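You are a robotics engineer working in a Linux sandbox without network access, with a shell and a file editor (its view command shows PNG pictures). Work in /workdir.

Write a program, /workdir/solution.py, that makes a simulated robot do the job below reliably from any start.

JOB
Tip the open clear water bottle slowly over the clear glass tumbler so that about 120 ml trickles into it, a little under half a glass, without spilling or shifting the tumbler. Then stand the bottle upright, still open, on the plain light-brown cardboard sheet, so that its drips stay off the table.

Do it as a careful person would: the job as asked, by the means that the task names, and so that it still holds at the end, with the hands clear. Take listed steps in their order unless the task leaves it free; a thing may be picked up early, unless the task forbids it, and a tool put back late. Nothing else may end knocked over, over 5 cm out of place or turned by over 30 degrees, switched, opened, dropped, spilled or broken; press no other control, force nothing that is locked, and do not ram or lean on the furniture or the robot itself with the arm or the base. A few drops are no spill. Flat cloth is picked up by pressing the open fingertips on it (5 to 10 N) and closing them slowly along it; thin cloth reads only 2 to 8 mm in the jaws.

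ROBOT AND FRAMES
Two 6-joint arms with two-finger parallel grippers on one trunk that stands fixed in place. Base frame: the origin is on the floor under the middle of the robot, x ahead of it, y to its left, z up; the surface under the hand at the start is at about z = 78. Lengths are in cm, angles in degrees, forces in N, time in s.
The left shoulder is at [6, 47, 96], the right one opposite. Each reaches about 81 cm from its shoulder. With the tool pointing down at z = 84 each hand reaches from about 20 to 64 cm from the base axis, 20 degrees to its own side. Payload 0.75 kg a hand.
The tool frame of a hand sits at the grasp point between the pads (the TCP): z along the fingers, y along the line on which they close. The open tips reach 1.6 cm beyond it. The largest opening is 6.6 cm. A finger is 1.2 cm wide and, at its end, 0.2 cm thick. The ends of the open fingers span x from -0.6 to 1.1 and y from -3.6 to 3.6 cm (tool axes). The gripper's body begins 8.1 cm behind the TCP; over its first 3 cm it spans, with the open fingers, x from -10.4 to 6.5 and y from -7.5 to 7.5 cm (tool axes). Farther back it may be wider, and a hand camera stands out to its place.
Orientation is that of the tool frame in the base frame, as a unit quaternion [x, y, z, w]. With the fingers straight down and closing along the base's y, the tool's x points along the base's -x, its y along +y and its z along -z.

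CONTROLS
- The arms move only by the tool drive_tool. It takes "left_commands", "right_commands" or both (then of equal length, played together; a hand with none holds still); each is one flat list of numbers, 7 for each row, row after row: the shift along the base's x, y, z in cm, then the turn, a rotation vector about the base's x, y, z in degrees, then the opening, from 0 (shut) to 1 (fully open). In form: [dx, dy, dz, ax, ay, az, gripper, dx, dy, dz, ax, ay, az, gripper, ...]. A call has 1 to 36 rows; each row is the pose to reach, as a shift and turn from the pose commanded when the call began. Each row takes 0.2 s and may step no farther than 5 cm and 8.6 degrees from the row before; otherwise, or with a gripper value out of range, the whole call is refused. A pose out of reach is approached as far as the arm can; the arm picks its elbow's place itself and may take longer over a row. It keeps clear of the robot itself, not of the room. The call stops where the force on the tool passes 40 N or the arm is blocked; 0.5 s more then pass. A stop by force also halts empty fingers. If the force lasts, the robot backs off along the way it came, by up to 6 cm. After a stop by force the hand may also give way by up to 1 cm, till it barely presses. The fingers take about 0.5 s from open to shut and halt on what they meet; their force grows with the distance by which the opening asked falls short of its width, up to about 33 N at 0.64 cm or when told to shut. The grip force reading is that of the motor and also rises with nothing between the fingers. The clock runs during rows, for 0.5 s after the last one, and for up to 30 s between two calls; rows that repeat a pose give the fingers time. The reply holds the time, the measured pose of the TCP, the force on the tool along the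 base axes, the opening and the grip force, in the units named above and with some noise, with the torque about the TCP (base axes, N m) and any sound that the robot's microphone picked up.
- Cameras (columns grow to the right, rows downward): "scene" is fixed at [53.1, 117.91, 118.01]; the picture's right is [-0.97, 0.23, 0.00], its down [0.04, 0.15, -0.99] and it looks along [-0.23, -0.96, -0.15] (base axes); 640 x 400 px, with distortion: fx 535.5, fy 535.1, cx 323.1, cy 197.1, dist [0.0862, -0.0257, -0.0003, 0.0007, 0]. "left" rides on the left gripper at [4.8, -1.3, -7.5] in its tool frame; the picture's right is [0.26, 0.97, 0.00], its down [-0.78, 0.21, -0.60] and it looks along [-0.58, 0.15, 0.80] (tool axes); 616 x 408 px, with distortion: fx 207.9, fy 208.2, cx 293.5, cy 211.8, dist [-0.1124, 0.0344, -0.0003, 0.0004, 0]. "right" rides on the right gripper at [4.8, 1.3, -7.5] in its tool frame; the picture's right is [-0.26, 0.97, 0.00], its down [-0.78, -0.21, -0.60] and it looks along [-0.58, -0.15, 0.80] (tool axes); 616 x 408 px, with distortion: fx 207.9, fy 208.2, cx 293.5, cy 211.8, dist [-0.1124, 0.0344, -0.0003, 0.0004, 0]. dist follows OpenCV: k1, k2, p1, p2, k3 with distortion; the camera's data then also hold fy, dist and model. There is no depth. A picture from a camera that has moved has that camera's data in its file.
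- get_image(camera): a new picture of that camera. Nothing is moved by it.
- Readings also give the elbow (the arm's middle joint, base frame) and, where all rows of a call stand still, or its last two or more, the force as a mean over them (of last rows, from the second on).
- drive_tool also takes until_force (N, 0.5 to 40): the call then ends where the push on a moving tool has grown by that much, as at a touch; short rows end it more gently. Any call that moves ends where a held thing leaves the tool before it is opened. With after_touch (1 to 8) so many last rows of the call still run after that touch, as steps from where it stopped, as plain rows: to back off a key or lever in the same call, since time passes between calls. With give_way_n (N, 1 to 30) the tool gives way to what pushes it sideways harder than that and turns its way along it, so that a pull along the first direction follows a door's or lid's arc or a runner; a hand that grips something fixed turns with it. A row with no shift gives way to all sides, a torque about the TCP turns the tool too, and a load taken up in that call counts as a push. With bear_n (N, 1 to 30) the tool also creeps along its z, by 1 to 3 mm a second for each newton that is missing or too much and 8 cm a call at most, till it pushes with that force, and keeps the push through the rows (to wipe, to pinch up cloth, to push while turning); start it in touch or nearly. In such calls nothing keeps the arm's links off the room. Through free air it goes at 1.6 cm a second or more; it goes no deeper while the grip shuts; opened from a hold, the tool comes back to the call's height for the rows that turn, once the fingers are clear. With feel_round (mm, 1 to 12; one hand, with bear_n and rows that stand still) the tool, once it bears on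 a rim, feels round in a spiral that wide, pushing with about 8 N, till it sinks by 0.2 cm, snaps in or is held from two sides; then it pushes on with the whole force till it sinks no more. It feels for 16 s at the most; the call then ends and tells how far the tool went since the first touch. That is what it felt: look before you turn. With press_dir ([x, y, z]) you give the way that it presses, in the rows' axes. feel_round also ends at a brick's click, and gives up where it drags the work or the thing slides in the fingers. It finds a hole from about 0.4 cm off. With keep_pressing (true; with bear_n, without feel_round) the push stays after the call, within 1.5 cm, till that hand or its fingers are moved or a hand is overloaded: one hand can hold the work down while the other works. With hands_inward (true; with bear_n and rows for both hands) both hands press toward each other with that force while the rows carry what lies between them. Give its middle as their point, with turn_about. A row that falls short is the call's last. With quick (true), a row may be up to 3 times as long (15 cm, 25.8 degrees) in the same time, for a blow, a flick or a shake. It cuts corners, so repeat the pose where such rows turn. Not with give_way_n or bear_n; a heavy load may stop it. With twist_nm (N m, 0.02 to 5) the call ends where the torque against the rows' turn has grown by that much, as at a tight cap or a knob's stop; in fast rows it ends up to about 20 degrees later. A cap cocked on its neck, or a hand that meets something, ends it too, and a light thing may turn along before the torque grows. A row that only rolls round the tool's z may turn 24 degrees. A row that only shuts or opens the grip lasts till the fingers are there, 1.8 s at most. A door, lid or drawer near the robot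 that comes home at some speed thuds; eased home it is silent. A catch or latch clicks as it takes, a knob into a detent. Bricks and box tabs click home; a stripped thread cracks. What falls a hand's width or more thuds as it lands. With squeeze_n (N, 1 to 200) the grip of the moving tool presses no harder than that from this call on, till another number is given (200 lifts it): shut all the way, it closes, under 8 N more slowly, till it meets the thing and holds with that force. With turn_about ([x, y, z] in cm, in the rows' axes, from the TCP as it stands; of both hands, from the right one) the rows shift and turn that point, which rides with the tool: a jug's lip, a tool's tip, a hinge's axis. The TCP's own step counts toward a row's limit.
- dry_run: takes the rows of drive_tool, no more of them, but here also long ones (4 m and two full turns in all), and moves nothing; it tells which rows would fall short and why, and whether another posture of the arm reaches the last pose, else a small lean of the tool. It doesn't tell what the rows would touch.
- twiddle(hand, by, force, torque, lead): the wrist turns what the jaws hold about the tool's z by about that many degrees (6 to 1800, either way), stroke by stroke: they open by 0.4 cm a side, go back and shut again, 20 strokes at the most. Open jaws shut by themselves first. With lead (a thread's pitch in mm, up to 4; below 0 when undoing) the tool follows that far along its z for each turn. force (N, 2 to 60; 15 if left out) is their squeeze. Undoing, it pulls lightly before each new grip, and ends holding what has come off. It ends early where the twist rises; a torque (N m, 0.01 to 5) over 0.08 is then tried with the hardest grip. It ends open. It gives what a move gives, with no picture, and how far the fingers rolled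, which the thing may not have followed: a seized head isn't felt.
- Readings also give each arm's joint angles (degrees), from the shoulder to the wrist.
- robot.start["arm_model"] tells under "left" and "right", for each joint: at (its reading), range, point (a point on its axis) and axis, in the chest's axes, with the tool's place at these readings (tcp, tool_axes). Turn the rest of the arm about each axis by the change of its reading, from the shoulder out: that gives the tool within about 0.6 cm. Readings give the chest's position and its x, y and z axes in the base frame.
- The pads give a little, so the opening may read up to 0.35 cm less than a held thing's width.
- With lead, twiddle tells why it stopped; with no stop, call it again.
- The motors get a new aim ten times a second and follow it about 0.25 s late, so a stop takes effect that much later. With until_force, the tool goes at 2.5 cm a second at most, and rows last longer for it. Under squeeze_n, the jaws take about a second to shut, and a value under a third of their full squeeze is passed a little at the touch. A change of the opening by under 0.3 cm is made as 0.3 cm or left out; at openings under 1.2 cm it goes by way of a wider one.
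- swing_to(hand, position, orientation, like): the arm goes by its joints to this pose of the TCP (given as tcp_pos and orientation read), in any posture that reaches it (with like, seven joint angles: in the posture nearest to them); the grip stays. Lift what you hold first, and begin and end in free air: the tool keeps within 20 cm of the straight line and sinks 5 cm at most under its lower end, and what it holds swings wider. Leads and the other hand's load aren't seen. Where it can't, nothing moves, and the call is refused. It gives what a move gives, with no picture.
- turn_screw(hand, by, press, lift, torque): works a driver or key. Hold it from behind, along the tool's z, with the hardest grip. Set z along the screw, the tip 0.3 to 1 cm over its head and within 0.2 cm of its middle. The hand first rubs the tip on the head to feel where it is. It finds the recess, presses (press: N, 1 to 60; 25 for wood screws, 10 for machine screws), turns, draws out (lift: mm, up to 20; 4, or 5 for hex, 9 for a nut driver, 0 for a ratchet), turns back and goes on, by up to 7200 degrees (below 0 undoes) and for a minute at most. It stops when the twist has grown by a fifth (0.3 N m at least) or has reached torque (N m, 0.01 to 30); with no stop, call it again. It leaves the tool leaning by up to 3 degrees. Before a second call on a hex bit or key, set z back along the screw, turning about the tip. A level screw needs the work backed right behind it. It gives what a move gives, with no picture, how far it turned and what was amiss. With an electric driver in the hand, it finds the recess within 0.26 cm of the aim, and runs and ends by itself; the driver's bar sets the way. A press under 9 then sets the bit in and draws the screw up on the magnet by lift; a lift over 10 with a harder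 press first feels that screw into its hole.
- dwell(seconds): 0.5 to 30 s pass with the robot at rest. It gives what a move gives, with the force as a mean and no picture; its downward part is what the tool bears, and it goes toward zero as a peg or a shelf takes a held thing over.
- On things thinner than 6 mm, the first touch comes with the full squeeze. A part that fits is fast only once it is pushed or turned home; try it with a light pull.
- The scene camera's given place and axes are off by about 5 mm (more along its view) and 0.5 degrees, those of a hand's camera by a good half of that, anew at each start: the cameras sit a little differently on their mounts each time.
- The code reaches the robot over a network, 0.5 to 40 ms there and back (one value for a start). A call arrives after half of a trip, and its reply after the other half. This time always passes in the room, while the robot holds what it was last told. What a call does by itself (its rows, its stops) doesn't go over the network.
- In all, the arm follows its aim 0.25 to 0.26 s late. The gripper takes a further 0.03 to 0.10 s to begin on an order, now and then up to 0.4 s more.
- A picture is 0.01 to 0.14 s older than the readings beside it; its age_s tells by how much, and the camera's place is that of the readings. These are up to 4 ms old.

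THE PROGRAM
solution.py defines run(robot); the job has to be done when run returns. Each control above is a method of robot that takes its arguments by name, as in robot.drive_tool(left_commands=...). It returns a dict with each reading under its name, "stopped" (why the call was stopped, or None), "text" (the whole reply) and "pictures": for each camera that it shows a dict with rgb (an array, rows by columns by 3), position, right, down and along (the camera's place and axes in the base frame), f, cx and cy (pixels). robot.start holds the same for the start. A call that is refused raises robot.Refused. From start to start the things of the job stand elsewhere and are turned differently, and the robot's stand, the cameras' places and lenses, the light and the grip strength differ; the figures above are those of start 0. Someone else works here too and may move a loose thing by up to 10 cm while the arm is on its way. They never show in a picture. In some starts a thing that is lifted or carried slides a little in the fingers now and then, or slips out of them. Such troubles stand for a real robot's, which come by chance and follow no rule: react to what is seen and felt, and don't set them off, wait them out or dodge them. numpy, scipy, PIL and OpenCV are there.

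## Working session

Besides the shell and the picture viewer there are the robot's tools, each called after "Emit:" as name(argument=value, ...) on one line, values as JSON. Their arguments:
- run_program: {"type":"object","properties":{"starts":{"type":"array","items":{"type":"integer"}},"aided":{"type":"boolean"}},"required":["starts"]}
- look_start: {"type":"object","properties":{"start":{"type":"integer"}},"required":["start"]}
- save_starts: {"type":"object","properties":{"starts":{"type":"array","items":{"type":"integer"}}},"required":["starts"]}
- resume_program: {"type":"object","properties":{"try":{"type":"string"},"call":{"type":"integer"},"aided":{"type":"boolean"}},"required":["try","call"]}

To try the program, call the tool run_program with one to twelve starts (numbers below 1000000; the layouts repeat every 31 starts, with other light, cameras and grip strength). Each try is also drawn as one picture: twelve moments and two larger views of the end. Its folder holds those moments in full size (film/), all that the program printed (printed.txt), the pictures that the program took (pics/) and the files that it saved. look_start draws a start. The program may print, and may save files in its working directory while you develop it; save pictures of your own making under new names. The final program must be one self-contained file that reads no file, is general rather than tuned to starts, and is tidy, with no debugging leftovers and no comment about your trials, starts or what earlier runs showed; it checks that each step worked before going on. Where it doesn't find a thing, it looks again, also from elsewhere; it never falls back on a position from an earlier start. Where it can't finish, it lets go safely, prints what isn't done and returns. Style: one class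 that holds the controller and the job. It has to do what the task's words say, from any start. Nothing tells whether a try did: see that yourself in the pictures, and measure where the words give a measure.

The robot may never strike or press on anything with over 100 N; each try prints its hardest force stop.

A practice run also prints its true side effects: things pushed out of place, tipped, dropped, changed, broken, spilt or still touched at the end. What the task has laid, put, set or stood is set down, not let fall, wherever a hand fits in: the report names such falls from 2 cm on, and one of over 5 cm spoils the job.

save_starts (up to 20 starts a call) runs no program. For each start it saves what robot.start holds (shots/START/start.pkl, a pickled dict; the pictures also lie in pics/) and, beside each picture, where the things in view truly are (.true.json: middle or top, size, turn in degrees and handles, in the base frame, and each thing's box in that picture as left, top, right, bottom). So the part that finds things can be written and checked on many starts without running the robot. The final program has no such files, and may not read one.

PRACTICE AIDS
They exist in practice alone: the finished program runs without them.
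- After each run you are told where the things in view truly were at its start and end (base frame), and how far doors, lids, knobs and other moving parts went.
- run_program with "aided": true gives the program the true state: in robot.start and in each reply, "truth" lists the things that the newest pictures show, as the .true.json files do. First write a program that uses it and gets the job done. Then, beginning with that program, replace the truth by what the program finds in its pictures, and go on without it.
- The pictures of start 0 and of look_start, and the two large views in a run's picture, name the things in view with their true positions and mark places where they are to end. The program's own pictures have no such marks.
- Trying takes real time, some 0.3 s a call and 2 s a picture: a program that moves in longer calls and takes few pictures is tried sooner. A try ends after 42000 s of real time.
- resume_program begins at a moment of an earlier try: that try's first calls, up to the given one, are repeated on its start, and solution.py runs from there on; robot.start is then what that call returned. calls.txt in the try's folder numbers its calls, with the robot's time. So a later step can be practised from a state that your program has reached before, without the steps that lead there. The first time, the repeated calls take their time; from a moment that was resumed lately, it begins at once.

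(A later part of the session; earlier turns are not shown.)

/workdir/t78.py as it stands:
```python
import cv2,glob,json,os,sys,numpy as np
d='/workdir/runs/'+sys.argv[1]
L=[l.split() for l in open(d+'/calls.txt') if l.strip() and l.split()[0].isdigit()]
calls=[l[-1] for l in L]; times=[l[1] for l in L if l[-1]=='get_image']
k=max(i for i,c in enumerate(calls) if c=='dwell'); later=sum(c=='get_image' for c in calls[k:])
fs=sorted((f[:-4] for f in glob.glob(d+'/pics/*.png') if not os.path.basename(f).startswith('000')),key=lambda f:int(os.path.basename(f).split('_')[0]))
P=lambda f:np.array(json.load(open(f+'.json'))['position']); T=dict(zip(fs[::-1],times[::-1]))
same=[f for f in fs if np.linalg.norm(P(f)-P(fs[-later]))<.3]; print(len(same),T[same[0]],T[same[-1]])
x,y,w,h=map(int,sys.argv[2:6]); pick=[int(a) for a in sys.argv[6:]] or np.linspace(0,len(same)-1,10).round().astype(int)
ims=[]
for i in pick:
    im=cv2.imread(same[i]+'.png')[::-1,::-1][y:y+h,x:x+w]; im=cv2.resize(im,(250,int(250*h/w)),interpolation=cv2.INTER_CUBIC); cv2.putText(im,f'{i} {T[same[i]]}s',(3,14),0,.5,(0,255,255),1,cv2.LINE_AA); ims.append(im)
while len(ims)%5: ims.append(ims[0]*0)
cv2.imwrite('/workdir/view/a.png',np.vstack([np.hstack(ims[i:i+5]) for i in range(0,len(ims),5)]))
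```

Emit:
run_program(starts=[248,249,250,251,252,253,254,255,256,257,258])

```text
start 248: the program ran to its end; ended at 251 s after 309 calls; force stops 0; side effects: none; picture: runs/039_start248/film.png
truly, at the start (base frame, cm): water bottle middle [46.4, 10.1, 88.6], turned -161.0 degrees; tumbler middle [34.4, 26.2, 82.6], turned 167.0 degrees; packing board middle [36.0, -23.8, 78.1], turned -129.0 degrees; kitchen scale tare button middle [54.4, -22.5, 79.9], slid to -0.0 (shut 0.0, open 0.2)
truly, at the end (base frame, cm): water bottle middle [35.4, -21.1, 88.9], turned 134.0 degrees; tumbler middle [34.4, 26.2, 82.6], turned 167.0 degrees; packing board middle [36.0, -23.8, 78.1], turned -129.0 degrees; kitchen scale tare button middle [54.4, -22.5, 79.9], slid to -0.0 (shut 0.0, open 0.2); kitchen scale middle [63.0, -17.0, 78.9], turned -90.0 degrees
truly, parts that move: kitchen scale tare button slides from 0 (shut) to 2 (open) mm: -0 at the start, -0 to -0 on the way, -0 at the end; middle table drawer slides from 0 (shut) to 330 (open) mm: 0 at the start, 0 to 0 on the way, 0 at the end; poetry book cover turns from 0 (shut) to 180 (open) degrees: -0 at the start, -0 to -0 on the way, -0 at the end; spray bottle trigger turns from 0 (shut) to 20 (open) degrees: -0 at the start, -0 to -0 on the way, -0 at the end; left table drawer slides from 0 (shut) to 330 (open) mm: 0 at the start, 0 to 0 on the way, 0 at the end; right table drawer slides from 0 (shut) to 330 (open) mm: 0 at the start, 0 to 0 on the way, 0 at the end; history book cover turns from 0 (shut) to 180 (open) degrees: -0 at the start, -0 to -0 on the way, -0 at the end
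Starting anew: the bottle could not be lifted.
Poured about 120 ml; the bottle stands on the sheet.

start 249: the program ran to its end; ended at 184 s after 258 calls; force stops 0; side effects: none; picture: runs/039_start249/film.png
truly, at the start (base frame, cm): water bottle middle [50.2, -1.0, 88.6], turned -68.0 degrees; tumbler middle [51.6, 15.2, 82.6], turned 117.0 degrees; packing board middle [42.9, -23.6, 78.1], turned -68.0 degrees
truly, at the end (base frame, cm): water bottle middle [41.0, -20.1, 88.9], turned -103.0 degrees; tumbler middle [51.6, 15.2, 82.6], turned 117.0 degrees; packing board middle [42.9, -23.6, 78.1], turned -68.0 degrees; kitchen scale tare button middle [59.4, -32.5, 79.9], slid to -0.0 (shut 0.0, open 0.2)
truly, parts that move: middle table drawer slides from 0 (shut) to 330 (open) mm: 0 at the start, 0 to 0 on the way, 0 at the end; poetry book cover turns from 0 (shut) to 180 (open) degrees: -0 at the start, -0 to -0 on the way, -0 at the end; left table drawer slides from 0 (shut) to 330 (open) mm: 0 at the start, 0 to 0 on the way, 0 at the end; kitchen scale tare button slides from 0 (shut) to 2 (open) mm: -0 at the start, -0 to -0 on the way, -0 at the end; spray bottle trigger turns from 0 (shut) to 20 (open) degrees: -0 at the start, -0 to -0 on the way, -0 at the end; desk fan vanes turns from 0 (shut) to 180 (open) degrees: -0 at the start, -0 to -0 on the way, -0 at the end; desk fan speed dial turns from 0 (shut) to 120 (open) degrees: 0 at the start, 0 to 0 on the way, 0 at the end
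Poured about 116 ml; the bottle stands on the sheet.

start 250: the program ran to its end; ended at 166 s after 224 calls; force stops 0; side effects: none; picture: runs/039_start250/film.png
truly, at the start (base frame, cm): water bottle middle [52.8, 8.9, 88.6], turned -108.0 degrees; tumbler middle [41.2, 11.5, 82.6], turned 71.0 degrees; packing board middle [37.1, -28.0, 78.1], turned -130.0 degrees; dust cloth middle [65.7, 62.3, 78.1], its own corners [[50.0, 76.9, 78.1], [50.9, 48.7, 78.3], [79.6, 48.6, 78.1], [78.8, 76.9, 78.1]], 100% lying open
truly, at the end (base frame, cm): water bottle middle [38.1, -26.1, 88.9], turned -125.0 degrees; tumbler middle [41.2, 11.5, 82.6], turned 71.0 degrees; packing board middle [37.1, -28.0, 78.1], turned -130.0 degrees; kitchen scale tare button middle [54.4, -27.5, 79.9], slid to -0.0 (shut 0.0, open 0.2); index card middle [55.5, -40.0, 78.0], turned -85.0 degrees
truly, parts that move: spray bottle trigger turns from 0 (shut) to 20 (open) degrees: -0 at the start, -0 to -0 on the way, -0 at the end; middle table drawer slides from 0 (shut) to 330 (open) mm: 0 at the start, 0 to 0 on the way, 0 at the end; poetry book cover turns from 0 (shut) to 180 (open) degrees: -0 at the start, -0 to -0 on the way, -0 at the end; desk fan speed dial turns from 0 (shut) to 120 (open) degrees: 0 at the start, 0 to 0 on the way, 0 at the end; left table drawer slides from 0 (shut) to 330 (open) mm: 0 at the start, 0 to 0 on the way, 0 at the end; kitchen scale tare button slides from 0 (shut) to 2 (open) mm: -0 at the start, -0 to -0 on the way, -0 at the end; right table drawer slides from 0 (shut) to 330 (open) mm: 0 at the start, 0 to 0 on the way, 0 at the end; history book cover turns from 0 (shut) to 180 (open) degrees: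 -0 at the start, -0 to -0 on the way, -0 at the end
Poured about 120 ml; the bottle stands on the sheet.

start 251: the program ran to its end; ended at 168 s after 226 calls; force stops 0; side effects: none; picture: runs/039_start251/film.png
truly, at the start (base frame, cm): water bottle middle [53.1, -6.9, 88.6], turned -53.0 degrees; tumbler middle [35.5, 8.4, 82.6], turned 32.0 degrees; packing board middle [35.7, -28.5, 78.1], turned -159.0 degrees; kitchen scale tare button middle [54.4, -32.5, 79.9], slid to -0.0 (shut 0.0, open 0.2); kitchen scale middle [63.0, -27.0, 78.9], turned -90.0 degrees; index card middle [55.5, -45.0, 78.0], turned -85.0 degrees
truly, at the end (base frame, cm): water bottle middle [37.5, -27.4, 88.9], turned -83.0 degrees; tumbler middle [35.5, 8.4, 82.6], turned 32.0 degrees; packing board middle [35.7, -28.5, 78.1], turned -159.0 degrees; kitchen scale tare button middle [54.4, -32.5, 79.9], slid to -0.0 (shut 0.0, open 0.2)
truly, parts that move: kitchen scale tare button slides from 0 (shut) to 2 (open) mm: -0 at the start, -0 to -0 on the way, -0 at the end; spray bottle trigger turns from 0 (shut) to 20 (open) degrees: -0 at the start, -0 to -0 on the way, -0 at the end; middle table drawer slides from 0 (shut) to 330 (open) mm: 0 at the start, 0 to 0 on the way, 0 at the end; poetry book cover turns from 0 (shut) to 180 (open) degrees: -0 at the start, -0 to -0 on the way, -0 at the end; left table drawer slides from 0 (shut) to 330 (open) mm: 0 at the start, 0 to 0 on the way, 0 at the end
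Poured about 120 ml; the bottle stands on the sheet.

start 252: the program ran to its end; ended at 185 s after 260 calls; force stops 0; side effects: none; picture: runs/039_start252/film.png
truly, at the start (base frame, cm): water bottle middle [31.0, 2.3, 88.6], turned -110.0 degrees; tumbler middle [53.0, 9.1, 82.6], turned -8.0 degrees; packing board middle [34.8, -25.2, 78.1], turned 138.0 degrees; kitchen scale tare button middle [54.4, -27.5, 79.9], slid to -0.0 (shut 0.0, open 0.2); kitchen scale middle [63.0, -22.0, 78.9], turned -90.0 degrees; index card middle [55.5, -40.0, 78.0], turned -85.0 degrees
truly, at the end (base frame, cm): water bottle middle [31.6, -22.6, 88.9], turned -90.0 degrees; tumbler middle [53.0, 9.1, 82.6], turned -8.0 degrees; packing board middle [34.8, -25.2, 78.1], turned 138.0 degrees; kitchen scale tare button middle [54.4, -27.5, 79.9], slid to -0.0 (shut 0.0, open 0.2)
truly, parts that move: kitchen scale tare button slides from 0 (shut) to 2 (open) mm: -0 at the start, -0 to -0 on the way, -0 at the end; poetry book cover turns from 0 (shut) to 180 (open) degrees: -0 at the start, -0 to -0 on the way, -0 at the end; middle table drawer slides from 0 (shut) to 330 (open) mm: 0 at the start, 0 to 0 on the way, 0 at the end; left table drawer slides from 0 (shut) to 330 (open) mm: 0 at the start, 0 to 0 on the way, 0 at the end; spray bottle trigger turns from 0 (shut) to 20 (open) degrees: -0 at the start, -0 to -0 on the way, -0 at the end; desk fan speed dial turns from 0 (shut) to 120 (open) degrees: 0 at the start, 0 to 0 on the way, 0 at the end; desk fan vanes turns from 0 (shut) to 180 (open) degrees: -0 at the start, -0 to -0 on the way, -0 at the end; right table drawer slides from 0 (shut) to 330 (open) mm: 0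 at the start, 0 to 0 on the way, 0 at the end
Poured about 120 ml; the bottle stands on the sheet.

start 253: the program ran to its end; ended at 427 s after 498 calls; force stops 0; side effects: none; picture: runs/039_start253/film.png
truly, at the start (base frame, cm): water bottle middle [56.5, -1.4, 88.6], turned 82.0 degrees; tumbler middle [42.6, 28.2, 82.6], turned -67.0 degrees; packing board middle [34.4, -14.3, 78.1], turned -167.0 degrees; poetry book cover middle [63.0, 36.6, 81.1], turned to -0.0 degrees (shut 0.0, open 180.0); book middle [63.0, 36.2, 79.5], turned -90.0 degrees; kitchen scale tare button middle [54.4, -27.5, 79.9], slid to -0.0 (shut 0.0, open 0.2)
truly, at the end (base frame, cm): water bottle middle [34.6, -14.3, 88.9], turned 98.0 degrees; tumbler middle [42.6, 28.2, 82.6], turned -67.0 degrees; packing board middle [34.4, -14.3, 78.1], turned -167.0 degrees
truly, parts that move: poetry book cover turns from 0 (shut) to 180 (open) degrees: -0 at the start, -0 to -0 on the way, -0 at the end; kitchen scale tare button slides from 0 (shut) to 2 (open) mm: -0 at the start, -0 to -0 on the way, -0 at the end; spray bottle trigger turns from 0 (shut) to 20 (open) degrees: -0 at the start, -0 to -0 on the way, -0 at the end; middle table drawer slides from 0 (shut) to 330 (open) mm: 0 at the start, 0 to 0 on the way, 0 at the end; left table drawer slides from 0 (shut) to 330 (open) mm: 0 at the start, 0 to 0 on the way, 0 at the end; desk fan speed dial turns from 0 (shut) to 120 (open) degrees: 0 at the start, 0 to 0 on the way, 0 at the end; desk fan vanes turns from 0 (shut) to 180 (open) degrees: -0 at the start, -0 to -0 on the way, -0 at the end
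Starting anew: the bottle has slid in the fingers.
Starting anew: the bottle could not be lifted.
Poured about 118 ml; the bottle stands on the sheet.

start 254: the program ran to its end; ended at 151 s after 212 calls; force stops 0; side effects: none; picture: runs/039_start254/film.png
truly, at the start (base frame, cm): water bottle middle [48.1, 5.4, 88.6], turned 148.0 degrees; tumbler middle [32.7, 15.3, 82.6], turned -173.0 degrees; packing board middle [35.6, -19.9, 78.1], turned -52.0 degrees; kitchen scale tare button middle [54.4, -22.5, 79.9], slid to -0.0 (shut 0.0, open 0.2); kitchen scale middle [63.0, -17.0, 78.9], turned -90.0 degrees; index card middle [55.5, -35.0, 78.0], turned -85.0 degrees; lid middle [63.0, 5.0, 78.6], turned -90.0 degrees
truly, at the end (base frame, cm): water bottle middle [35.1, -19.9, 88.9], turned 116.0 degrees; tumbler middle [32.7, 15.3, 82.6], turned -173.0 degrees; packing board middle [35.6, -19.9, 78.1], turned -52.0 degrees; kitchen scale tare button middle [54.4, -22.5, 79.9], slid to -0.0 (shut 0.0, open 0.2)
truly, parts that move: kitchen scale tare button slides from 0 (shut) to 2 (open) mm: -0 at the start, -0 to -0 on the way, -0 at the end; middle table drawer slides from 0 (shut) to 330 (open) mm: 0 at the start, 0 to 0 on the way, 0 at the end; spray bottle trigger turns from 0 (shut) to 20 (open) degrees: -0 at the start, -0 to -0 on the way, -0 at the end; poetry book cover turns from 0 (shut) to 180 (open) degrees: -0 at the start, -0 to -0 on the way, -0 at the end; history book cover turns from 0 (shut) to 180 (open) degrees: -0 at the start, -0 to -0 on the way, -0 at the end
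Poured about 118 ml; the bottle stands on the sheet.

start 255: the program ran to its end; ended at 165 s after 231 calls; force stops 0; side effects: none; picture: runs/039_start255/film.png
truly, at the start (base frame, cm): water bottle middle [45.5, -3.4, 88.6], turned 151.0 degrees; tumbler middle [31.5, 9.0, 82.6], turned -51.0 degrees; packing board middle [36.4, -28.1, 78.1], turned -65.0 degrees; kitchen scale tare button middle [54.4, -32.5, 79.9], slid to -0.0 (shut 0.0, open 0.2); kitchen scale middle [63.0, -27.0, 78.9], turned -90.0 degrees; middle table drawer middle [44.8, -12.5, 65.7], slid to 0.0 (shut 0.0, open 33.0); lid middle [63.0, -5.0, 78.6], turned -90.0 degrees
truly, at the end (base frame, cm): water bottle middle [37.6, -27.3, 88.9], turned 173.0 degrees; tumbler middle [31.5, 9.0, 82.6], turned -51.0 degrees; packing board middle [36.4, -28.1, 78.1], turned -65.0 degrees; kitchen scale tare button middle [54.4, -32.5, 79.9], slid to -0.0 (shut 0.0, open 0.2); index card middle [55.5, -45.0, 78.0], turned -85.0 degrees
truly, parts that move: kitchen scale tare button slides from 0 (shut) to 2 (open) mm: -0 at the start, -0 to -0 on the way, -0 at the end; middle table drawer slides from 0 (shut) to 330 (open) mm: 0 at the start, 0 to 0 on the way, 0 at the end; poetry book cover turns from 0 (shut) to 180 (open) degrees: -0 at the start, -0 to -0 on the way, -0 at the end; spray bottle trigger turns from 0 (shut) to 20 (open) degrees: -0 at the start, -0 to -0 on the way, -0 at the end; left table drawer slides from 0 (shut) to 330 (open) mm: 0 at the start, 0 to 0 on the way, 0 at the end; right table drawer slides from 0 (shut) to 330 (open) mm: 0 at the start, 0 to 0 on the way, 0 at the end; history book cover turns from 0 (shut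) to 180 (open) degrees: -0 at the start, -0 to -0 on the way, -0 at the end
Poured about 124 ml; the bottle stands on the sheet.

start 256: the program ran to its end; ended at 198 s after 275 calls; force stops 0; side effects: none; picture: runs/039_start256/film.png
truly, at the start (base frame, cm): water bottle middle [49.5, 8.5, 88.6], turned 35.0 degrees; tumbler middle [58.3, 22.5, 82.6], turned -58.0 degrees; packing board middle [35.2, -14.6, 78.1], turned 146.0 degrees; kitchen scale tare button middle [54.4, -22.5, 79.9], slid to -0.0 (shut 0.0, open 0.2)
truly, at the end (base frame, cm): water bottle middle [34.9, -14.7, 88.9], turned 21.0 degrees; tumbler middle [58.3, 22.5, 82.6], turned -58.0 degrees; packing board middle [35.2, -14.6, 78.1], turned 146.0 degrees; kitchen scale tare button middle [54.4, -22.5, 79.9], slid to -0.0 (shut 0.0, open 0.2)
truly, parts that move: kitchen scale tare button slides from 0 (shut) to 2 (open) mm: -0 at the start, -0 to -0 on the way, -0 at the end; poetry book cover turns from 0 (shut) to 180 (open) degrees: -0 at the start, -0 to -0 on the way, -0 at the end; middle table drawer slides from 0 (shut) to 330 (open) mm: 0 at the start, 0 to 0 on the way, 0 at the end; left table drawer slides from 0 (shut) to 330 (open) mm: 0 at the start, 0 to 0 on the way, 0 at the end; spray bottle trigger turns from 0 (shut) to 20 (open) degrees: -0 at the start, -0 to -0 on the way, -0 at the end; desk fan vanes turns from 0 (shut) to 180 (open) degrees: -0 at the start, -0 to -0 on the way, -0 at the end; desk fan speed dial turns from 0 (shut) to 120 (open) degrees: 0 at the start, 0 to 0 on the way, 0 at the end
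Poured about 118 ml; the bottle stands on the sheet.

start 257: the program ran to its end; ended at 213 s after 276 calls; force stops 0; side effects: none; picture: runs/039_start257/film.png
truly, at the start (base frame, cm): water bottle middle [51.5, -9.1, 88.6], turned 93.0 degrees; tumbler middle [59.5, 14.4, 82.6], turned -101.0 degrees; packing board middle [32.7, -18.5, 78.1], turned 99.0 degrees; history book cover middle [63.6, -64.4, 80.3], turned to -0.0 degrees (shut 0.0, open 180.0); book middle [63.5, -64.9, 79.1], turned -97.0 degrees; right table drawer middle [44.8, -64.5, 65.7], slid to 0.0 (shut 0.0, open 33.0)
truly, at the end (base frame, cm): water bottle middle [31.9, -16.4, 88.9], turned 81.0 degrees; tumbler middle [59.5, 14.4, 82.6], turned -101.0 degrees; packing board middle [32.7, -18.5, 78.1], turned 99.0 degrees; kitchen scale tare button middle [54.4, -32.5, 79.9], slid to -0.0 (shut 0.0, open 0.2)
truly, parts that move: history book cover turns from 0 (shut) to 180 (open) degrees: -0 at the start, -0 to -0 on the way, -0 at the end; right table drawer slides from 0 (shut) to 330 (open) mm: 0 at the start, 0 to 0 on the way, 0 at the end; kitchen scale tare button slides from 0 (shut) to 2 (open) mm: -0 at the start, -0 to -0 on the way, -0 at the end; poetry book cover turns from 0 (shut) to 180 (open) degrees: -0 at the start, -0 to -0 on the way, -0 at the end; middle table drawer slides from 0 (shut) to 330 (open) mm: 0 at the start, 0 to 0 on the way, 0 at the end; spray bottle trigger turns from 0 (shut) to 20 (open) degrees: -0 at the start, -0 to -0 on the way, -0 at the end; press handle turns from 0 (shut) to 1800 (open) degrees: 0 at the start, 0 to 0 on the way, 0 at the end; desk fan vanes turns from 0 (shut) to 180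 (open) degrees: -0 at the start, -0 to -0 on the way, -0 at the end
Poured about 118 ml; the bottle stands on the sheet.

start 258: the program ran to its end; ended at 166 s after 228 calls; force stops 0; side effects: none; picture: runs/039_start258/film.png
truly, at the start (base frame, cm): water bottle middle [52.1, -11.3, 88.6], turned 139.0 degrees; tumbler middle [48.6, 8.6, 82.6], turned 97.0 degrees; packing board middle [38.0, -31.0, 78.1], turned -84.0 degrees; kitchen scale tare button middle [59.4, -32.5, 79.9], slid to -0.0 (shut 0.0, open 0.2); kitchen scale middle [68.0, -27.0, 78.9], turned -90.0 degrees; index card middle [60.5, -45.0, 78.0], turned -85.0 degrees
truly, at the end (base frame, cm): water bottle middle [38.1, -28.5, 88.9], turned 98.0 degrees; tumbler middle [48.6, 8.6, 82.6], turned 97.0 degrees; packing board middle [38.0, -31.0, 78.1], turned -84.0 degrees; kitchen scale tare button middle [59.4, -32.5, 79.9], slid to -0.0 (shut 0.0, open 0.2)
truly, parts that move: kitchen scale tare button slides from 0 (shut) to 2 (open) mm: -0 at the start, -0 to -0 on the way, -0 at the end; middle table drawer slides from 0 (shut) to 330 (open) mm: 0 at the start, 0 to 0 on the way, 0 at the end; spray bottle trigger turns from 0 (shut) to 20 (open) degrees: -0 at the start, -0 to -0 on the way, -0 at the end; poetry book cover turns from 0 (shut) to 180 (open) degrees: -0 at the start, -0 to -0 on the way, -0 at the end; desk fan speed dial turns from 0 (shut) to 120 (open) degrees: 0 at the start, 0 to 0 on the way, 0 at the end; left table drawer slides from 0 (shut) to 330 (open) mm: 0 at the start, 0 to 0 on the way, 0 at the end
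Poured about 122 ml; the bottle stands on the sheet.
```

```bash
cd /workdir
cat > mg.py <<'E'
# margin of the bottle's foot inside the sheet: name bx by sx sy yaw ...
import sys,numpy as np
a=np.array(sys.argv[1:],float).reshape(-1,6)
for n,bx,by,sx,sy,y in a:
    c,s=np.cos(np.radians(y)),np.sin(np.radians(y)); d=np.array([bx-sx,by-sy])
    print(int(n),round(min(11.5-3.2-abs(d@[c,s]),7.9-3.2-abs(d@[-s,c])),1),end=' | ')
E
python3 mg.py 248 35.4 -21.1 36 -23.8 -129  249 41 -20.1 42.9 -23.6 -68  250 38.1 -26.1 37.1 -28 -130  251 37.5 -27.4 35.7 -28.5 -159 252 31.6 -22.6 34.8 -25.2 138 253 34.6 -14.3 34.4 -14.3 -167 254 35.1 -19.9 35.6 -19.9 -52 255 37.6 -27.3 36.4 -28.1 -65 256 34.9 -14.7 35.2 -14.6 146 257 31.9 -16.4 32.7 -18.5 99 258 38.1 -28.5 38 -31 -84; python3 t73.py 039
```

```text
248 2.5 | 249 4.2 | 250 4.2 | 251 4.3 | 252 4.2 | 253 4.7 | 254 4.3 | 255 3.3 | 256 4.4 | 257 4.2 | 258 4.3 | 
```

View /workdir/view/a.png

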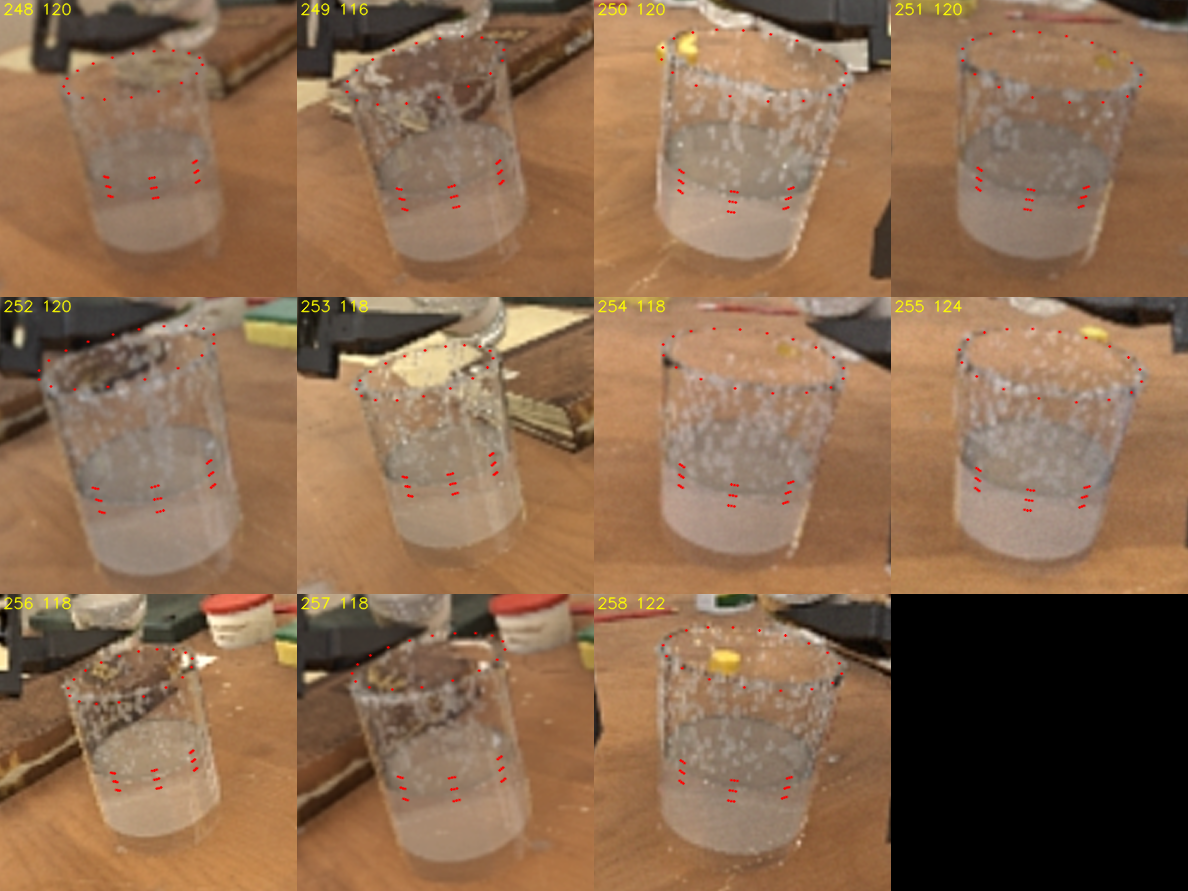

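View /workdir/runs/039_start253/film.png

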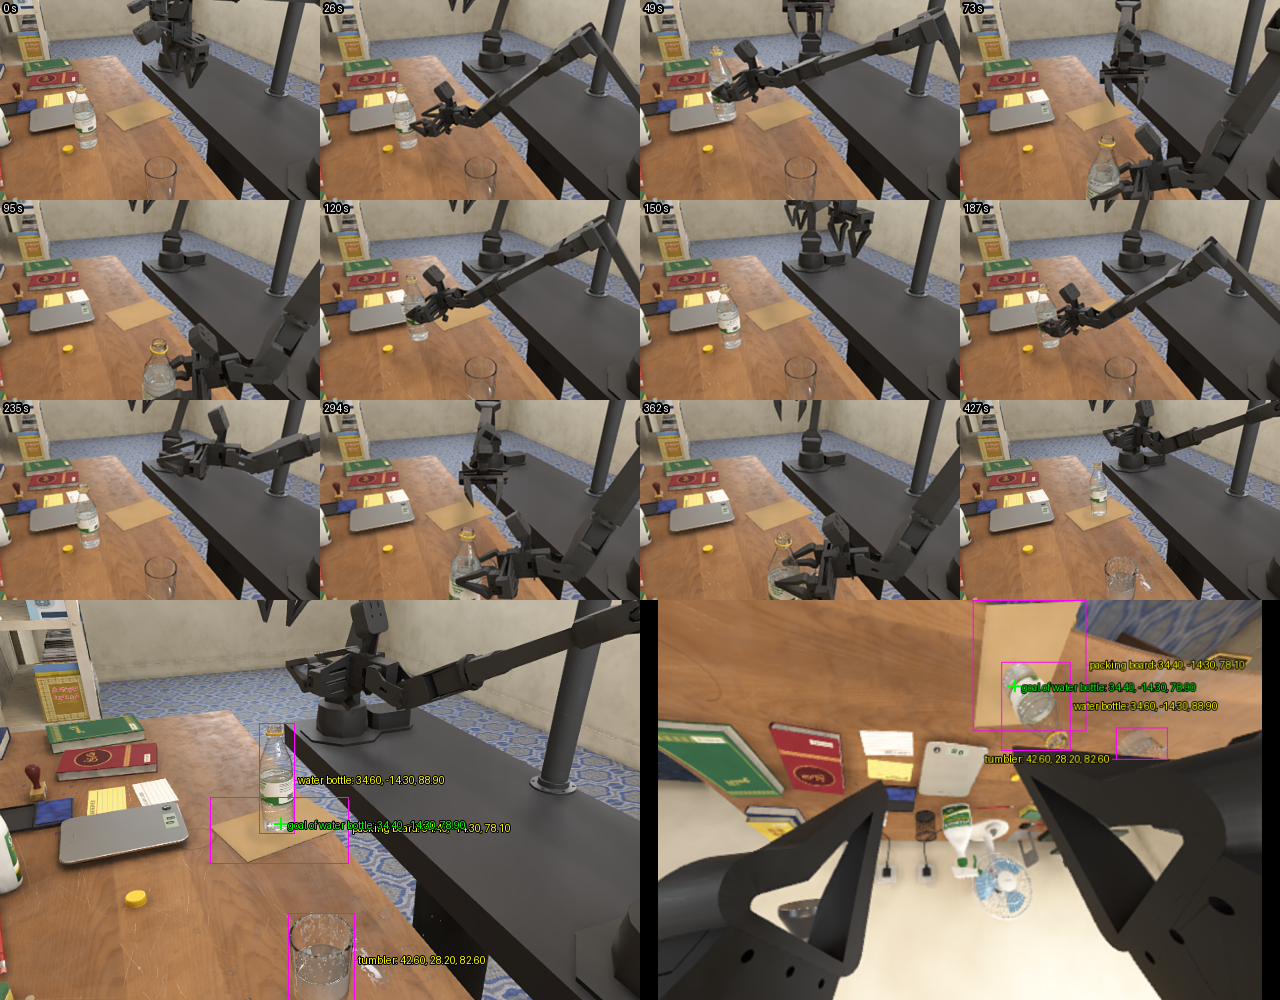

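```bash
cd /workdir; ls runs/039_start253/film; python3 - <<'E'
import cv2,glob,numpy as np
fs=sorted(glob.glob('/workdir/runs/039_start253/film/*'))
for f in fs[:1]+fs[-3:]: print(f,cv2.imread(f).shape)
E
python3 t78.py 039_start253 220 130 200 250
```

```text
00_0s.png
01_26s.png
02_49s.png
03_73s.png
04_95s.png
05_120s.png
06_150s.png
07_187s.png
08_235s.png
09_294s.png
10_362s.png
11_427s.png
/workdir/runs/039_start253/film/00_0s.png (400, 640, 3)
/workdir/runs/039_start253/film/09_294s.png (400, 640, 3)
/workdir/runs/039_start253/film/10_362s.png (400, 640, 3)
/workdir/runs/039_start253/film/11_427s.png (400, 640, 3)
38 313.8 348.1
```

View /workdir/view/a.png

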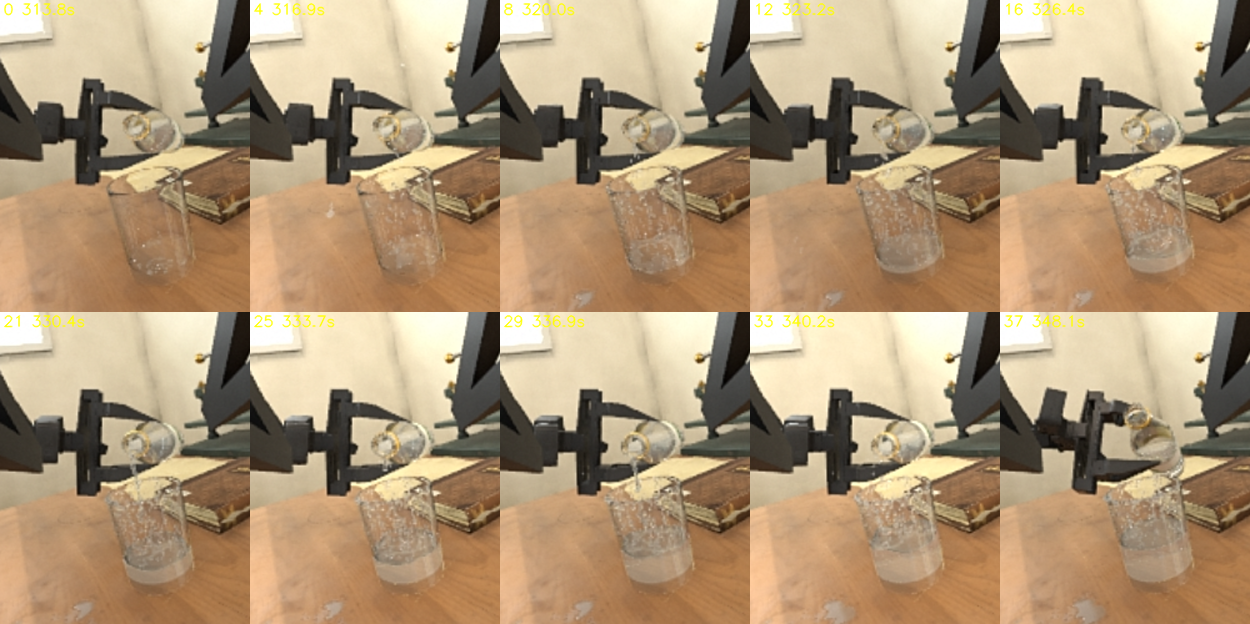

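Emit:
run_program(starts=[259,260,261,262,263,264,265,266,267,268])

```text
start 259: the program ran to its end; ended at 333 s after 408 calls; force stops 0; side effects: none; picture: runs/040_start259/film.png
truly, at the start (base frame, cm): water bottle middle [25.2, 4.7, 88.6], turned 20.0 degrees; tumbler middle [25.8, 19.9, 82.6], turned -82.0 degrees; packing board middle [30.9, -15.7, 78.1], turned -98.0 degrees; poetry book cover middle [58.0, 36.6, 81.1], turned to -0.0 degrees (shut 0.0, open 180.0); book middle [58.0, 36.2, 79.5], turned -90.0 degrees; kitchen scale tare button middle [49.4, -27.5, 79.9], slid to -0.0 (shut 0.0, open 0.2); lid middle [58.0, 0.0, 78.6], turned -90.0 degrees
truly, at the end (base frame, cm): water bottle middle [31.1, -12.9, 88.9], turned 11.0 degrees; tumbler middle [25.8, 19.9, 82.6], turned -82.0 degrees; packing board middle [30.9, -15.7, 78.1], turned -98.0 degrees; kitchen scale tare button middle [49.4, -27.5, 79.9], slid to -0.0 (shut 0.0, open 0.2); kitchen scale middle [58.0, -22.0, 78.9], turned -90.0 degrees; index card middle [50.5, -40.0, 78.0], turned -85.0 degrees
truly, parts that move: poetry book cover turns from 0 (shut) to 180 (open) degrees: -0 at the start, -0 to -0 on the way, -0 at the end; kitchen scale tare button slides from 0 (shut) to 2 (open) mm: -0 at the start, -0 to -0 on the way, -0 at the end; spray bottle trigger turns from 0 (shut) to 20 (open) degrees: -0 at the start, -0 to -0 on the way, -0 at the end; middle table drawer slides from 0 (shut) to 330 (open) mm: 0 at the start, 0 to 0 on the way, 0 at the end; desk fan vanes turns from 0 (shut) to 180 (open) degrees: -0 at the start, -0 to -0 on the way, -0 at the end; ink pad lid turns from 0 (shut) to 180 (open) degrees: 180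 at the start, 180 to 180 on the way, 180 at the end; history book cover turns from 0 (shut) to 180 (open) degrees: -0 at the start, -0 to -0 on the way, -0 at the end
Starting anew: the tumbler is not where it was.
Poured about 118 ml; the bottle stands on the sheet.

start 260: the program ran to its end; ended at 187 s after 258 calls; force stops 0; side effects: none; picture: runs/040_start260/film.png
truly, at the start (base frame, cm): water bottle middle [38.7, 6.7, 88.6], turned 86.0 degrees; tumbler middle [61.5, 9.0, 82.6], turned -18.0 degrees; packing board middle [42.6, -16.6, 78.1], turned -69.0 degrees
truly, at the end (base frame, cm): water bottle middle [41.0, -13.4, 88.9], turned 73.0 degrees; tumbler middle [61.5, 9.0, 82.6], turned -18.0 degrees; packing board middle [42.6, -16.6, 78.1], turned -69.0 degrees; kitchen scale tare button middle [59.4, -27.5, 79.9], slid to -0.0 (shut 0.0, open 0.2)
truly, parts that move: kitchen scale tare button slides from 0 (shut) to 2 (open) mm: -0 at the start, -0 to -0 on the way, -0 at the end; poetry book cover turns from 0 (shut) to 180 (open) degrees: -0 at the start, -0 to -0 on the way, -0 at the end; left table drawer slides from 0 (shut) to 330 (open) mm: 0 at the start, 0 to 0 on the way, 0 at the end; middle table drawer slides from 0 (shut) to 330 (open) mm: 0 at the start, 0 to 0 on the way, 0 at the end; spray bottle trigger turns from 0 (shut) to 20 (open) degrees: -0 at the start, -0 to -0 on the way, -0 at the end; desk fan speed dial turns from 0 (shut) to 120 (open) degrees: 0 at the start, 0 to 0 on the way, 0 at the end; desk fan vanes turns from 0 (shut) to 180 (open) degrees: -0 at the start, -0 to -0 on the way, -0 at the end
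Poured about 126 ml; the bottle stands on the sheet.

start 261: the program ran to its end; ended at 159 s after 226 calls; force stops 0; side effects: none; picture: runs/040_start261/film.png
truly, at the start (base frame, cm): water bottle middle [46.7, 13.7, 88.6], turned -20.0 degrees; tumbler middle [33.0, 11.9, 82.6], turned 0.0 degrees; packing board middle [35.0, -24.4, 78.1], turned 65.0 degrees; kitchen scale tare button middle [54.4, -27.5, 79.9], slid to -0.0 (shut 0.0, open 0.2)
truly, at the end (base frame, cm): water bottle middle [34.1, -22.0, 88.9], turned 4.0 degrees; tumbler middle [33.0, 11.9, 82.6], turned 0.0 degrees; packing board middle [35.0, -24.4, 78.1], turned 65.0 degrees; kitchen scale tare button middle [54.4, -27.5, 79.9], slid to -0.0 (shut 0.0, open 0.2)
truly, parts that move: kitchen scale tare button slides from 0 (shut) to 2 (open) mm: -0 at the start, -0 to -0 on the way, -0 at the end; poetry book cover turns from 0 (shut) to 180 (open) degrees: -0 at the start, -0 to -0 on the way, -0 at the end; left table drawer slides from 0 (shut) to 330 (open) mm: 0 at the start, 0 to 0 on the way, 0 at the end; middle table drawer slides from 0 (shut) to 330 (open) mm: 0 at the start, 0 to 0 on the way, 0 at the end; spray bottle trigger turns from 0 (shut) to 20 (open) degrees: -0 at the start, -0 to -0 on the way, -0 at the end
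Poured about 120 ml; the bottle stands on the sheet.

start 262: the program ran to its end; ended at 228 s after 286 calls; force stops 0; side effects: none; picture: runs/040_start262/film.png
truly, at the start (base frame, cm): water bottle middle [50.1, 2.1, 88.6], turned -22.0 degrees; tumbler middle [33.4, 11.2, 82.6], turned 110.0 degrees; packing board middle [34.4, -13.7, 78.1], turned 2.0 degrees; kitchen scale tare button middle [54.4, -27.5, 79.9], slid to -0.0 (shut 0.0, open 0.2)
truly, at the end (base frame, cm): water bottle middle [34.1, -14.4, 88.9], turned -12.0 degrees; tumbler middle [33.4, 11.2, 82.6], turned 110.0 degrees; packing board middle [34.4, -13.7, 78.1], turned 2.0 degrees; kitchen scale tare button middle [54.4, -27.5, 79.9], slid to -0.0 (shut 0.0, open 0.2); index card middle [55.5, -40.0, 78.0], turned -85.0 degrees
truly, parts that move: kitchen scale tare button slides from 0 (shut) to 2 (open) mm: -0 at the start, -0 to -0 on the way, -0 at the end; poetry book cover turns from 0 (shut) to 180 (open) degrees: -0 at the start, -0 to -0 on the way, -0 at the end; spray bottle trigger turns from 0 (shut) to 20 (open) degrees: -0 at the start, -0 to -0 on the way, -0 at the end; middle table drawer slides from 0 (shut) to 330 (open) mm: 0 at the start, 0 to 0 on the way, 0 at the end; desk fan speed dial turns from 0 (shut) to 120 (open) degrees: 0 at the start, 0 to 0 on the way, 0 at the end; left table drawer slides from 0 (shut) to 330 (open) mm: 0 at the start, 0 to 0 on the way, 0 at the end
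Starting anew: the bottle could not be lifted.
Poured about 116 ml; the bottle stands on the sheet.

start 263: the program ran to its end; ended at 164 s after 222 calls; force stops 0; side effects: none; picture: runs/040_start263/film.png
truly, at the start (base frame, cm): water bottle middle [42.5, -2.9, 88.6], turned 111.0 degrees; tumbler middle [36.8, 14.8, 82.6], turned -174.0 degrees; packing board middle [34.3, -23.6, 78.1], turned 67.0 degrees; kitchen scale tare button middle [54.4, -27.5, 79.9], slid to -0.0 (shut 0.0, open 0.2)
truly, at the end (base frame, cm): water bottle middle [34.9, -21.5, 88.9], turned 129.0 degrees; tumbler middle [36.8, 14.8, 82.6], turned -174.0 degrees; packing board middle [34.3, -23.6, 78.1], turned 67.0 degrees; kitchen scale tare button middle [54.4, -27.5, 79.9], slid to -0.0 (shut 0.0, open 0.2); index card middle [55.5, -40.0, 78.0], turned -85.0 degrees
truly, parts that move: kitchen scale tare button slides from 0 (shut) to 2 (open) mm: -0 at the start, -0 to -0 on the way, -0 at the end; middle table drawer slides from 0 (shut) to 330 (open) mm: 0 at the start, 0 to 0 on the way, 0 at the end; poetry book cover turns from 0 (shut) to 180 (open) degrees: -0 at the start, -0 to -0 on the way, -0 at the end; spray bottle trigger turns from 0 (shut) to 20 (open) degrees: -0 at the start, -0 to -0 on the way, -0 at the end; left table drawer slides from 0 (shut) to 330 (open) mm: 0 at the start, 0 to 0 on the way, 0 at the end; right table drawer slides from 0 (shut) to 330 (open) mm: 0 at the start, 0 to 0 on the way, 0 at the end; history book cover turns from 0 (shut) to 180 (open) degrees: -0 at the start, -0 to -0 on the way, -0 at the end
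Poured about 126 ml; the bottle stands on the sheet.

start 264: the program ran to its end; ended at 205 s after 284 calls; force stops 0; side effects: none; picture: runs/040_start264/film.png
truly, at the start (base frame, cm): water bottle middle [55.4, 5.7, 88.6], turned 5.0 degrees; tumbler middle [53.8, 17.7, 82.6], turned -78.0 degrees; packing board middle [39.1, -25.3, 78.1], turned 107.0 degrees
truly, at the end (base frame, cm): water bottle middle [37.8, -21.7, 88.9], turned -60.0 degrees; tumbler middle [53.8, 17.7, 82.6], turned -78.0 degrees; packing board middle [39.1, -25.3, 78.1], turned 107.0 degrees; kitchen scale tare button middle [54.4, -27.5, 79.9], slid to -0.0 (shut 0.0, open 0.2); kitchen scale middle [63.0, -22.0, 78.9], turned -90.0 degrees
truly, parts that move: kitchen scale tare button slides from 0 (shut) to 2 (open) mm: -0 at the start, -0 to -0 on the way, -0 at the end; poetry book cover turns from 0 (shut) to 180 (open) degrees: -0 at the start, -0 to -0 on the way, -0 at the end; spray bottle trigger turns from 0 (shut) to 20 (open) degrees: -0 at the start, -0 to -0 on the way, -0 at the end; middle table drawer slides from 0 (shut) to 330 (open) mm: 0 at the start, 0 to 0 on the way, 0 at the end; desk fan speed dial turns from 0 (shut) to 120 (open) degrees: 0 at the start, 0 to 0 on the way, 0 at the end; desk fan vanes turns from 0 (shut) to 180 (open) degrees: -0 at the start, -0 to -0 on the way, -0 at the end
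Poured about 114 ml; the bottle stands on the sheet.

start 265: the program ran to its end; ended at 203 s after 276 calls; force stops 0; side effects: none; picture: runs/040_start265/film.png
truly, at the start (base frame, cm): water bottle middle [27.8, 1.7, 88.6], turned 157.0 degrees; tumbler middle [48.5, 15.0, 82.6], turned 18.0 degrees; packing board middle [32.4, -23.7, 78.1], turned -178.0 degrees; kitchen scale tare button middle [49.4, -27.5, 79.9], slid to -0.0 (shut 0.0, open 0.2); kitchen scale middle [58.0, -22.0, 78.9], turned -90.0 degrees; lid middle [58.0, 0.0, 78.6], turned -90.0 degrees; index card middle [50.5, -40.0, 78.0], turned -85.0 degrees
truly, at the end (base frame, cm): water bottle middle [29.0, -19.9, 88.9], turned 135.0 degrees; tumbler middle [48.5, 15.0, 82.6], turned 18.0 degrees; packing board middle [32.4, -23.7, 78.1], turned -178.0 degrees; kitchen scale tare button middle [49.4, -27.5, 79.9], slid to -0.0 (shut 0.0, open 0.2); index card middle [50.5, -40.0, 78.0], turned -85.0 degrees; kitchen scale middle [58.0, -22.0, 78.9], turned -90.0 degrees
truly, parts that move: kitchen scale tare button slides from 0 (shut) to 2 (open) mm: -0 at the start, -0 to -0 on the way, -0 at the end; poetry book cover turns from 0 (shut) to 180 (open) degrees: -0 at the start, -0 to -0 on the way, -0 at the end; middle table drawer slides from 0 (shut) to 330 (open) mm: 0 at the start, 0 to 0 on the way, 0 at the end; left table drawer slides from 0 (shut) to 330 (open) mm: 0 at the start, 0 to 0 on the way, 0 at the end; spray bottle trigger turns from 0 (shut) to 20 (open) degrees: -0 at the start, -0 to -0 on the way, -0 at the end; desk fan speed dial turns from 0 (shut) to 120 (open) degrees: 0 at the start, 0 to 0 on the way, 0 at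 the end; desk fan vanes turns from 0 (shut) to 180 (open) degrees: -0 at the start, -0 to -0 on the way, -0 at the end
Poured about 122 ml; the bottle stands on the sheet.

start 266: the program ran to its end; ended at 208 s after 274 calls; force stops 0; side effects: none; picture: runs/040_start266/film.png
truly, at the start (base frame, cm): water bottle middle [48.0, -5.3, 88.6], turned -98.0 degrees; tumbler middle [51.8, 10.9, 82.6], turned -13.0 degrees; packing board middle [36.6, -24.4, 78.1], turned -77.0 degrees; kitchen scale middle [63.0, -27.0, 78.9], turned -90.0 degrees; middle table drawer middle [44.8, -12.5, 65.7], slid to 0.0 (shut 0.0, open 33.0)
truly, at the end (base frame, cm): water bottle middle [35.3, -20.3, 88.9], turned -124.0 degrees; tumbler middle [51.8, 10.9, 82.6], turned -13.0 degrees; packing board middle [36.6, -24.4, 78.1], turned -77.0 degrees
truly, parts that move: middle table drawer slides from 0 (shut) to 330 (open) mm: 0 at the start, 0 to 0 on the way, 0 at the end; poetry book cover turns from 0 (shut) to 180 (open) degrees: -0 at the start, -0 to -0 on the way, -0 at the end; spray bottle trigger turns from 0 (shut) to 20 (open) degrees: -0 at the start, -0 to -0 on the way, -0 at the end; kitchen scale tare button slides from 0 (shut) to 2 (open) mm: -0 at the start, -0 to -0 on the way, -0 at the end; left table drawer slides from 0 (shut) to 330 (open) mm: 0 at the start, 0 to 0 on the way, 0 at the end; desk fan vanes turns from 0 (shut) to 180 (open) degrees: -0 at the start, -0 to -0 on the way, -0 at the end; desk fan speed dial turns from 0 (shut) to 120 (open) degrees: 0 at the start, 0 to 0 on the way, 0 at the end
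Poured about 122 ml; the bottle stands on the sheet.

start 267: the program ran to its end; ended at 189 s after 261 calls; force stops 0; side effects: none; picture: runs/040_start267/film.png
truly, at the start (base frame, cm): water bottle middle [45.2, 7.8, 88.6], turned 146.0 degrees; tumbler middle [37.7, 22.6, 82.6], turned 111.0 degrees; packing board middle [32.4, -10.6, 78.1], turned -166.0 degrees; kitchen scale tare button middle [49.4, -22.5, 79.9], slid to -0.0 (shut 0.0, open 0.2); poetry book cover middle [58.0, 41.6, 81.1], turned to -0.0 degrees (shut 0.0, open 180.0); lid middle [58.0, 5.0, 78.6], turned -90.0 degrees; book middle [58.0, 41.2, 79.5], turned -90.0 degrees; kitchen scale middle [58.0, -17.0, 78.9], turned -90.0 degrees; middle table drawer middle [39.8, -2.5, 65.7], slid to 0.0 (shut 0.0, open 33.0)
truly, at the end (base frame, cm): water bottle middle [31.5, -10.4, 88.9], turned 93.0 degrees; tumbler middle [37.7, 22.6, 82.6], turned 111.0 degrees; packing board middle [32.4, -10.6, 78.1], turned -166.0 degrees; kitchen scale tare button middle [49.4, -22.5, 79.9], slid to -0.0 (shut 0.0, open 0.2); index card middle [50.5, -35.0, 78.0], turned -85.0 degrees
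truly, parts that move: kitchen scale tare button slides from 0 (shut) to 2 (open) mm: -0 at the start, -0 to -0 on the way, -0 at the end; poetry book cover turns from 0 (shut) to 180 (open) degrees: -0 at the start, -0 to -0 on the way, -0 at the end; middle table drawer slides from 0 (shut) to 330 (open) mm: 0 at the start, 0 to 0 on the way, 0 at the end; spray bottle trigger turns from 0 (shut) to 20 (open) degrees: -0 at the start, -0 to -0 on the way, -0 at the end; desk fan vanes turns from 0 (shut) to 180 (open) degrees: -0 at the start, -0 to -0 on the way, -0 at the end; desk fan speed dial turns from 0 (shut) to 120 (open) degrees: 0 at the start, 0 to 0 on the way, 0 at the end
Poured about 122 ml; the bottle stands on the sheet.

start 268: the program ran to its end; ended at 168 s after 223 calls; force stops 0; side effects: none; picture: runs/040_start268/film.png
truly, at the start (base frame, cm): water bottle middle [42.0, 2.3, 88.6], turned 162.0 degrees; tumbler middle [30.0, 6.3, 82.6], turned 66.0 degrees; packing board middle [32.5, -29.8, 78.1], turned 121.0 degrees; kitchen scale tare button middle [49.4, -27.5, 79.9], slid to -0.0 (shut 0.0, open 0.2); index card middle [50.5, -40.0, 78.0], turned -85.0 degrees; kitchen scale middle [58.0, -22.0, 78.9], turned -90.0 degrees; lid middle [58.0, 0.0, 78.6], turned -90.0 degrees; index card middle [60.5, -39.5, 78.0], turned -93.0 degrees
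truly, at the end (base frame, cm): water bottle middle [32.8, -29.8, 88.9], turned 145.0 degrees; tumbler middle [30.0, 6.3, 82.6], turned 66.0 degrees; packing board middle [32.5, -29.8, 78.1], turned 121.0 degrees; kitchen scale tare button middle [49.4, -27.5, 79.9], slid to -0.0 (shut 0.0, open 0.2); index card middle [50.5, -40.0, 78.0], turned -85.0 degrees
truly, parts that move: kitchen scale tare button slides from 0 (shut) to 2 (open) mm: -0 at the start, -0 to -0 on the way, -0 at the end; spray bottle trigger turns from 0 (shut) to 20 (open) degrees: -0 at the start, -0 to -0 on the way, -0 at the end; poetry book cover turns from 0 (shut) to 180 (open) degrees: -0 at the start, -0 to -0 on the way, -0 at the end; middle table drawer slides from 0 (shut) to 330 (open) mm: 0 at the start, 0 to 0 on the way, 0 at the end; history book cover turns from 0 (shut) to 180 (open) degrees: -0 at the start, -0 to -0 on the way, -0 at the end; right table drawer slides from 0 (shut) to 330 (open) mm: 0 at the start, 0 to 0 on the way, 0 at the end
Poured about 122 ml; the bottle stands on the sheet.
```

```bash
cd /workdir
python3 mg.py 259 31.1 -12.9 30.9 -15.7 -98 260 41 -13.4 42.6 -16.6 -69 261 34.1 -22 35 -24.4 65 262 34.1 -14.4 34.4 -13.7 2 263 34.9 -21.5 34.3 -23.6 67 264 37.8 -21.7 39.1 -25.3 107 265 29 -19.9 32.4 -23.7 -178 266 35.3 -20.3 36.6 -24.4 -77 267 31.5 -10.4 32.4 -10.6 -166 268 32.8 -29.8 32.5 -29.8 121; python3 t73.py 040; grep -n -A22 "^def plan_place" src/d_plan.py
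```

```text
259 4.5 | 260 4.4 | 261 2.9 | 262 4.0 | 263 4.4 | 264 4.5 | 265 0.8 | 266 4.0 | 267 4.3 | 268 4.4 | 145:def plan_place(shoulder, centre, sheet_yaw, tumbler):
146-    """The best spot on the sheet and direction for standing the bottle there, and their cost."""
147-    sides = np.stack([heading(sheet_yaw), heading(sheet_yaw + 90)])
148-    toward = np.sign(sides @ (shoulder - centre))
149-    options = []
150-    for offset in [np.array([along, aside]) for along in (-3, 0, 2, 4, 6) for aside in (-1.5, 0, 1.5, 2.7)]:
151-        spot = centre + (offset * toward) @ sides
152-        cost, yaw = side_approach(shoulder, spot, tumbler, 7.0)
153-        options.append((cost + 6 * ((offset / (SHEET_HALF - BOTTLE_RADIUS)) ** 2).sum(), spot, yaw))
154-    return min(options, key=lambda option: option[0])
155-
156-
157-def waypoints(stops, spacing):
158-    """Poses at about this spacing on the way from the first stop through the others."""
159-    poses = []
160-    for start, end in zip(stops, stops[1:]):
161-        count = int(np.linalg.norm(end[0] - start[0]) / spacing) + 1
162-        poses += between(start, end, np.arange(1, count + 1) / count)
163-    return poses
164-
165-
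166-def plan_carry(shoulder, start, end, grip, tumbler):
167-    """Stops by which the upright bottle gets past the tumbler: straight on, round it or over it."""
```

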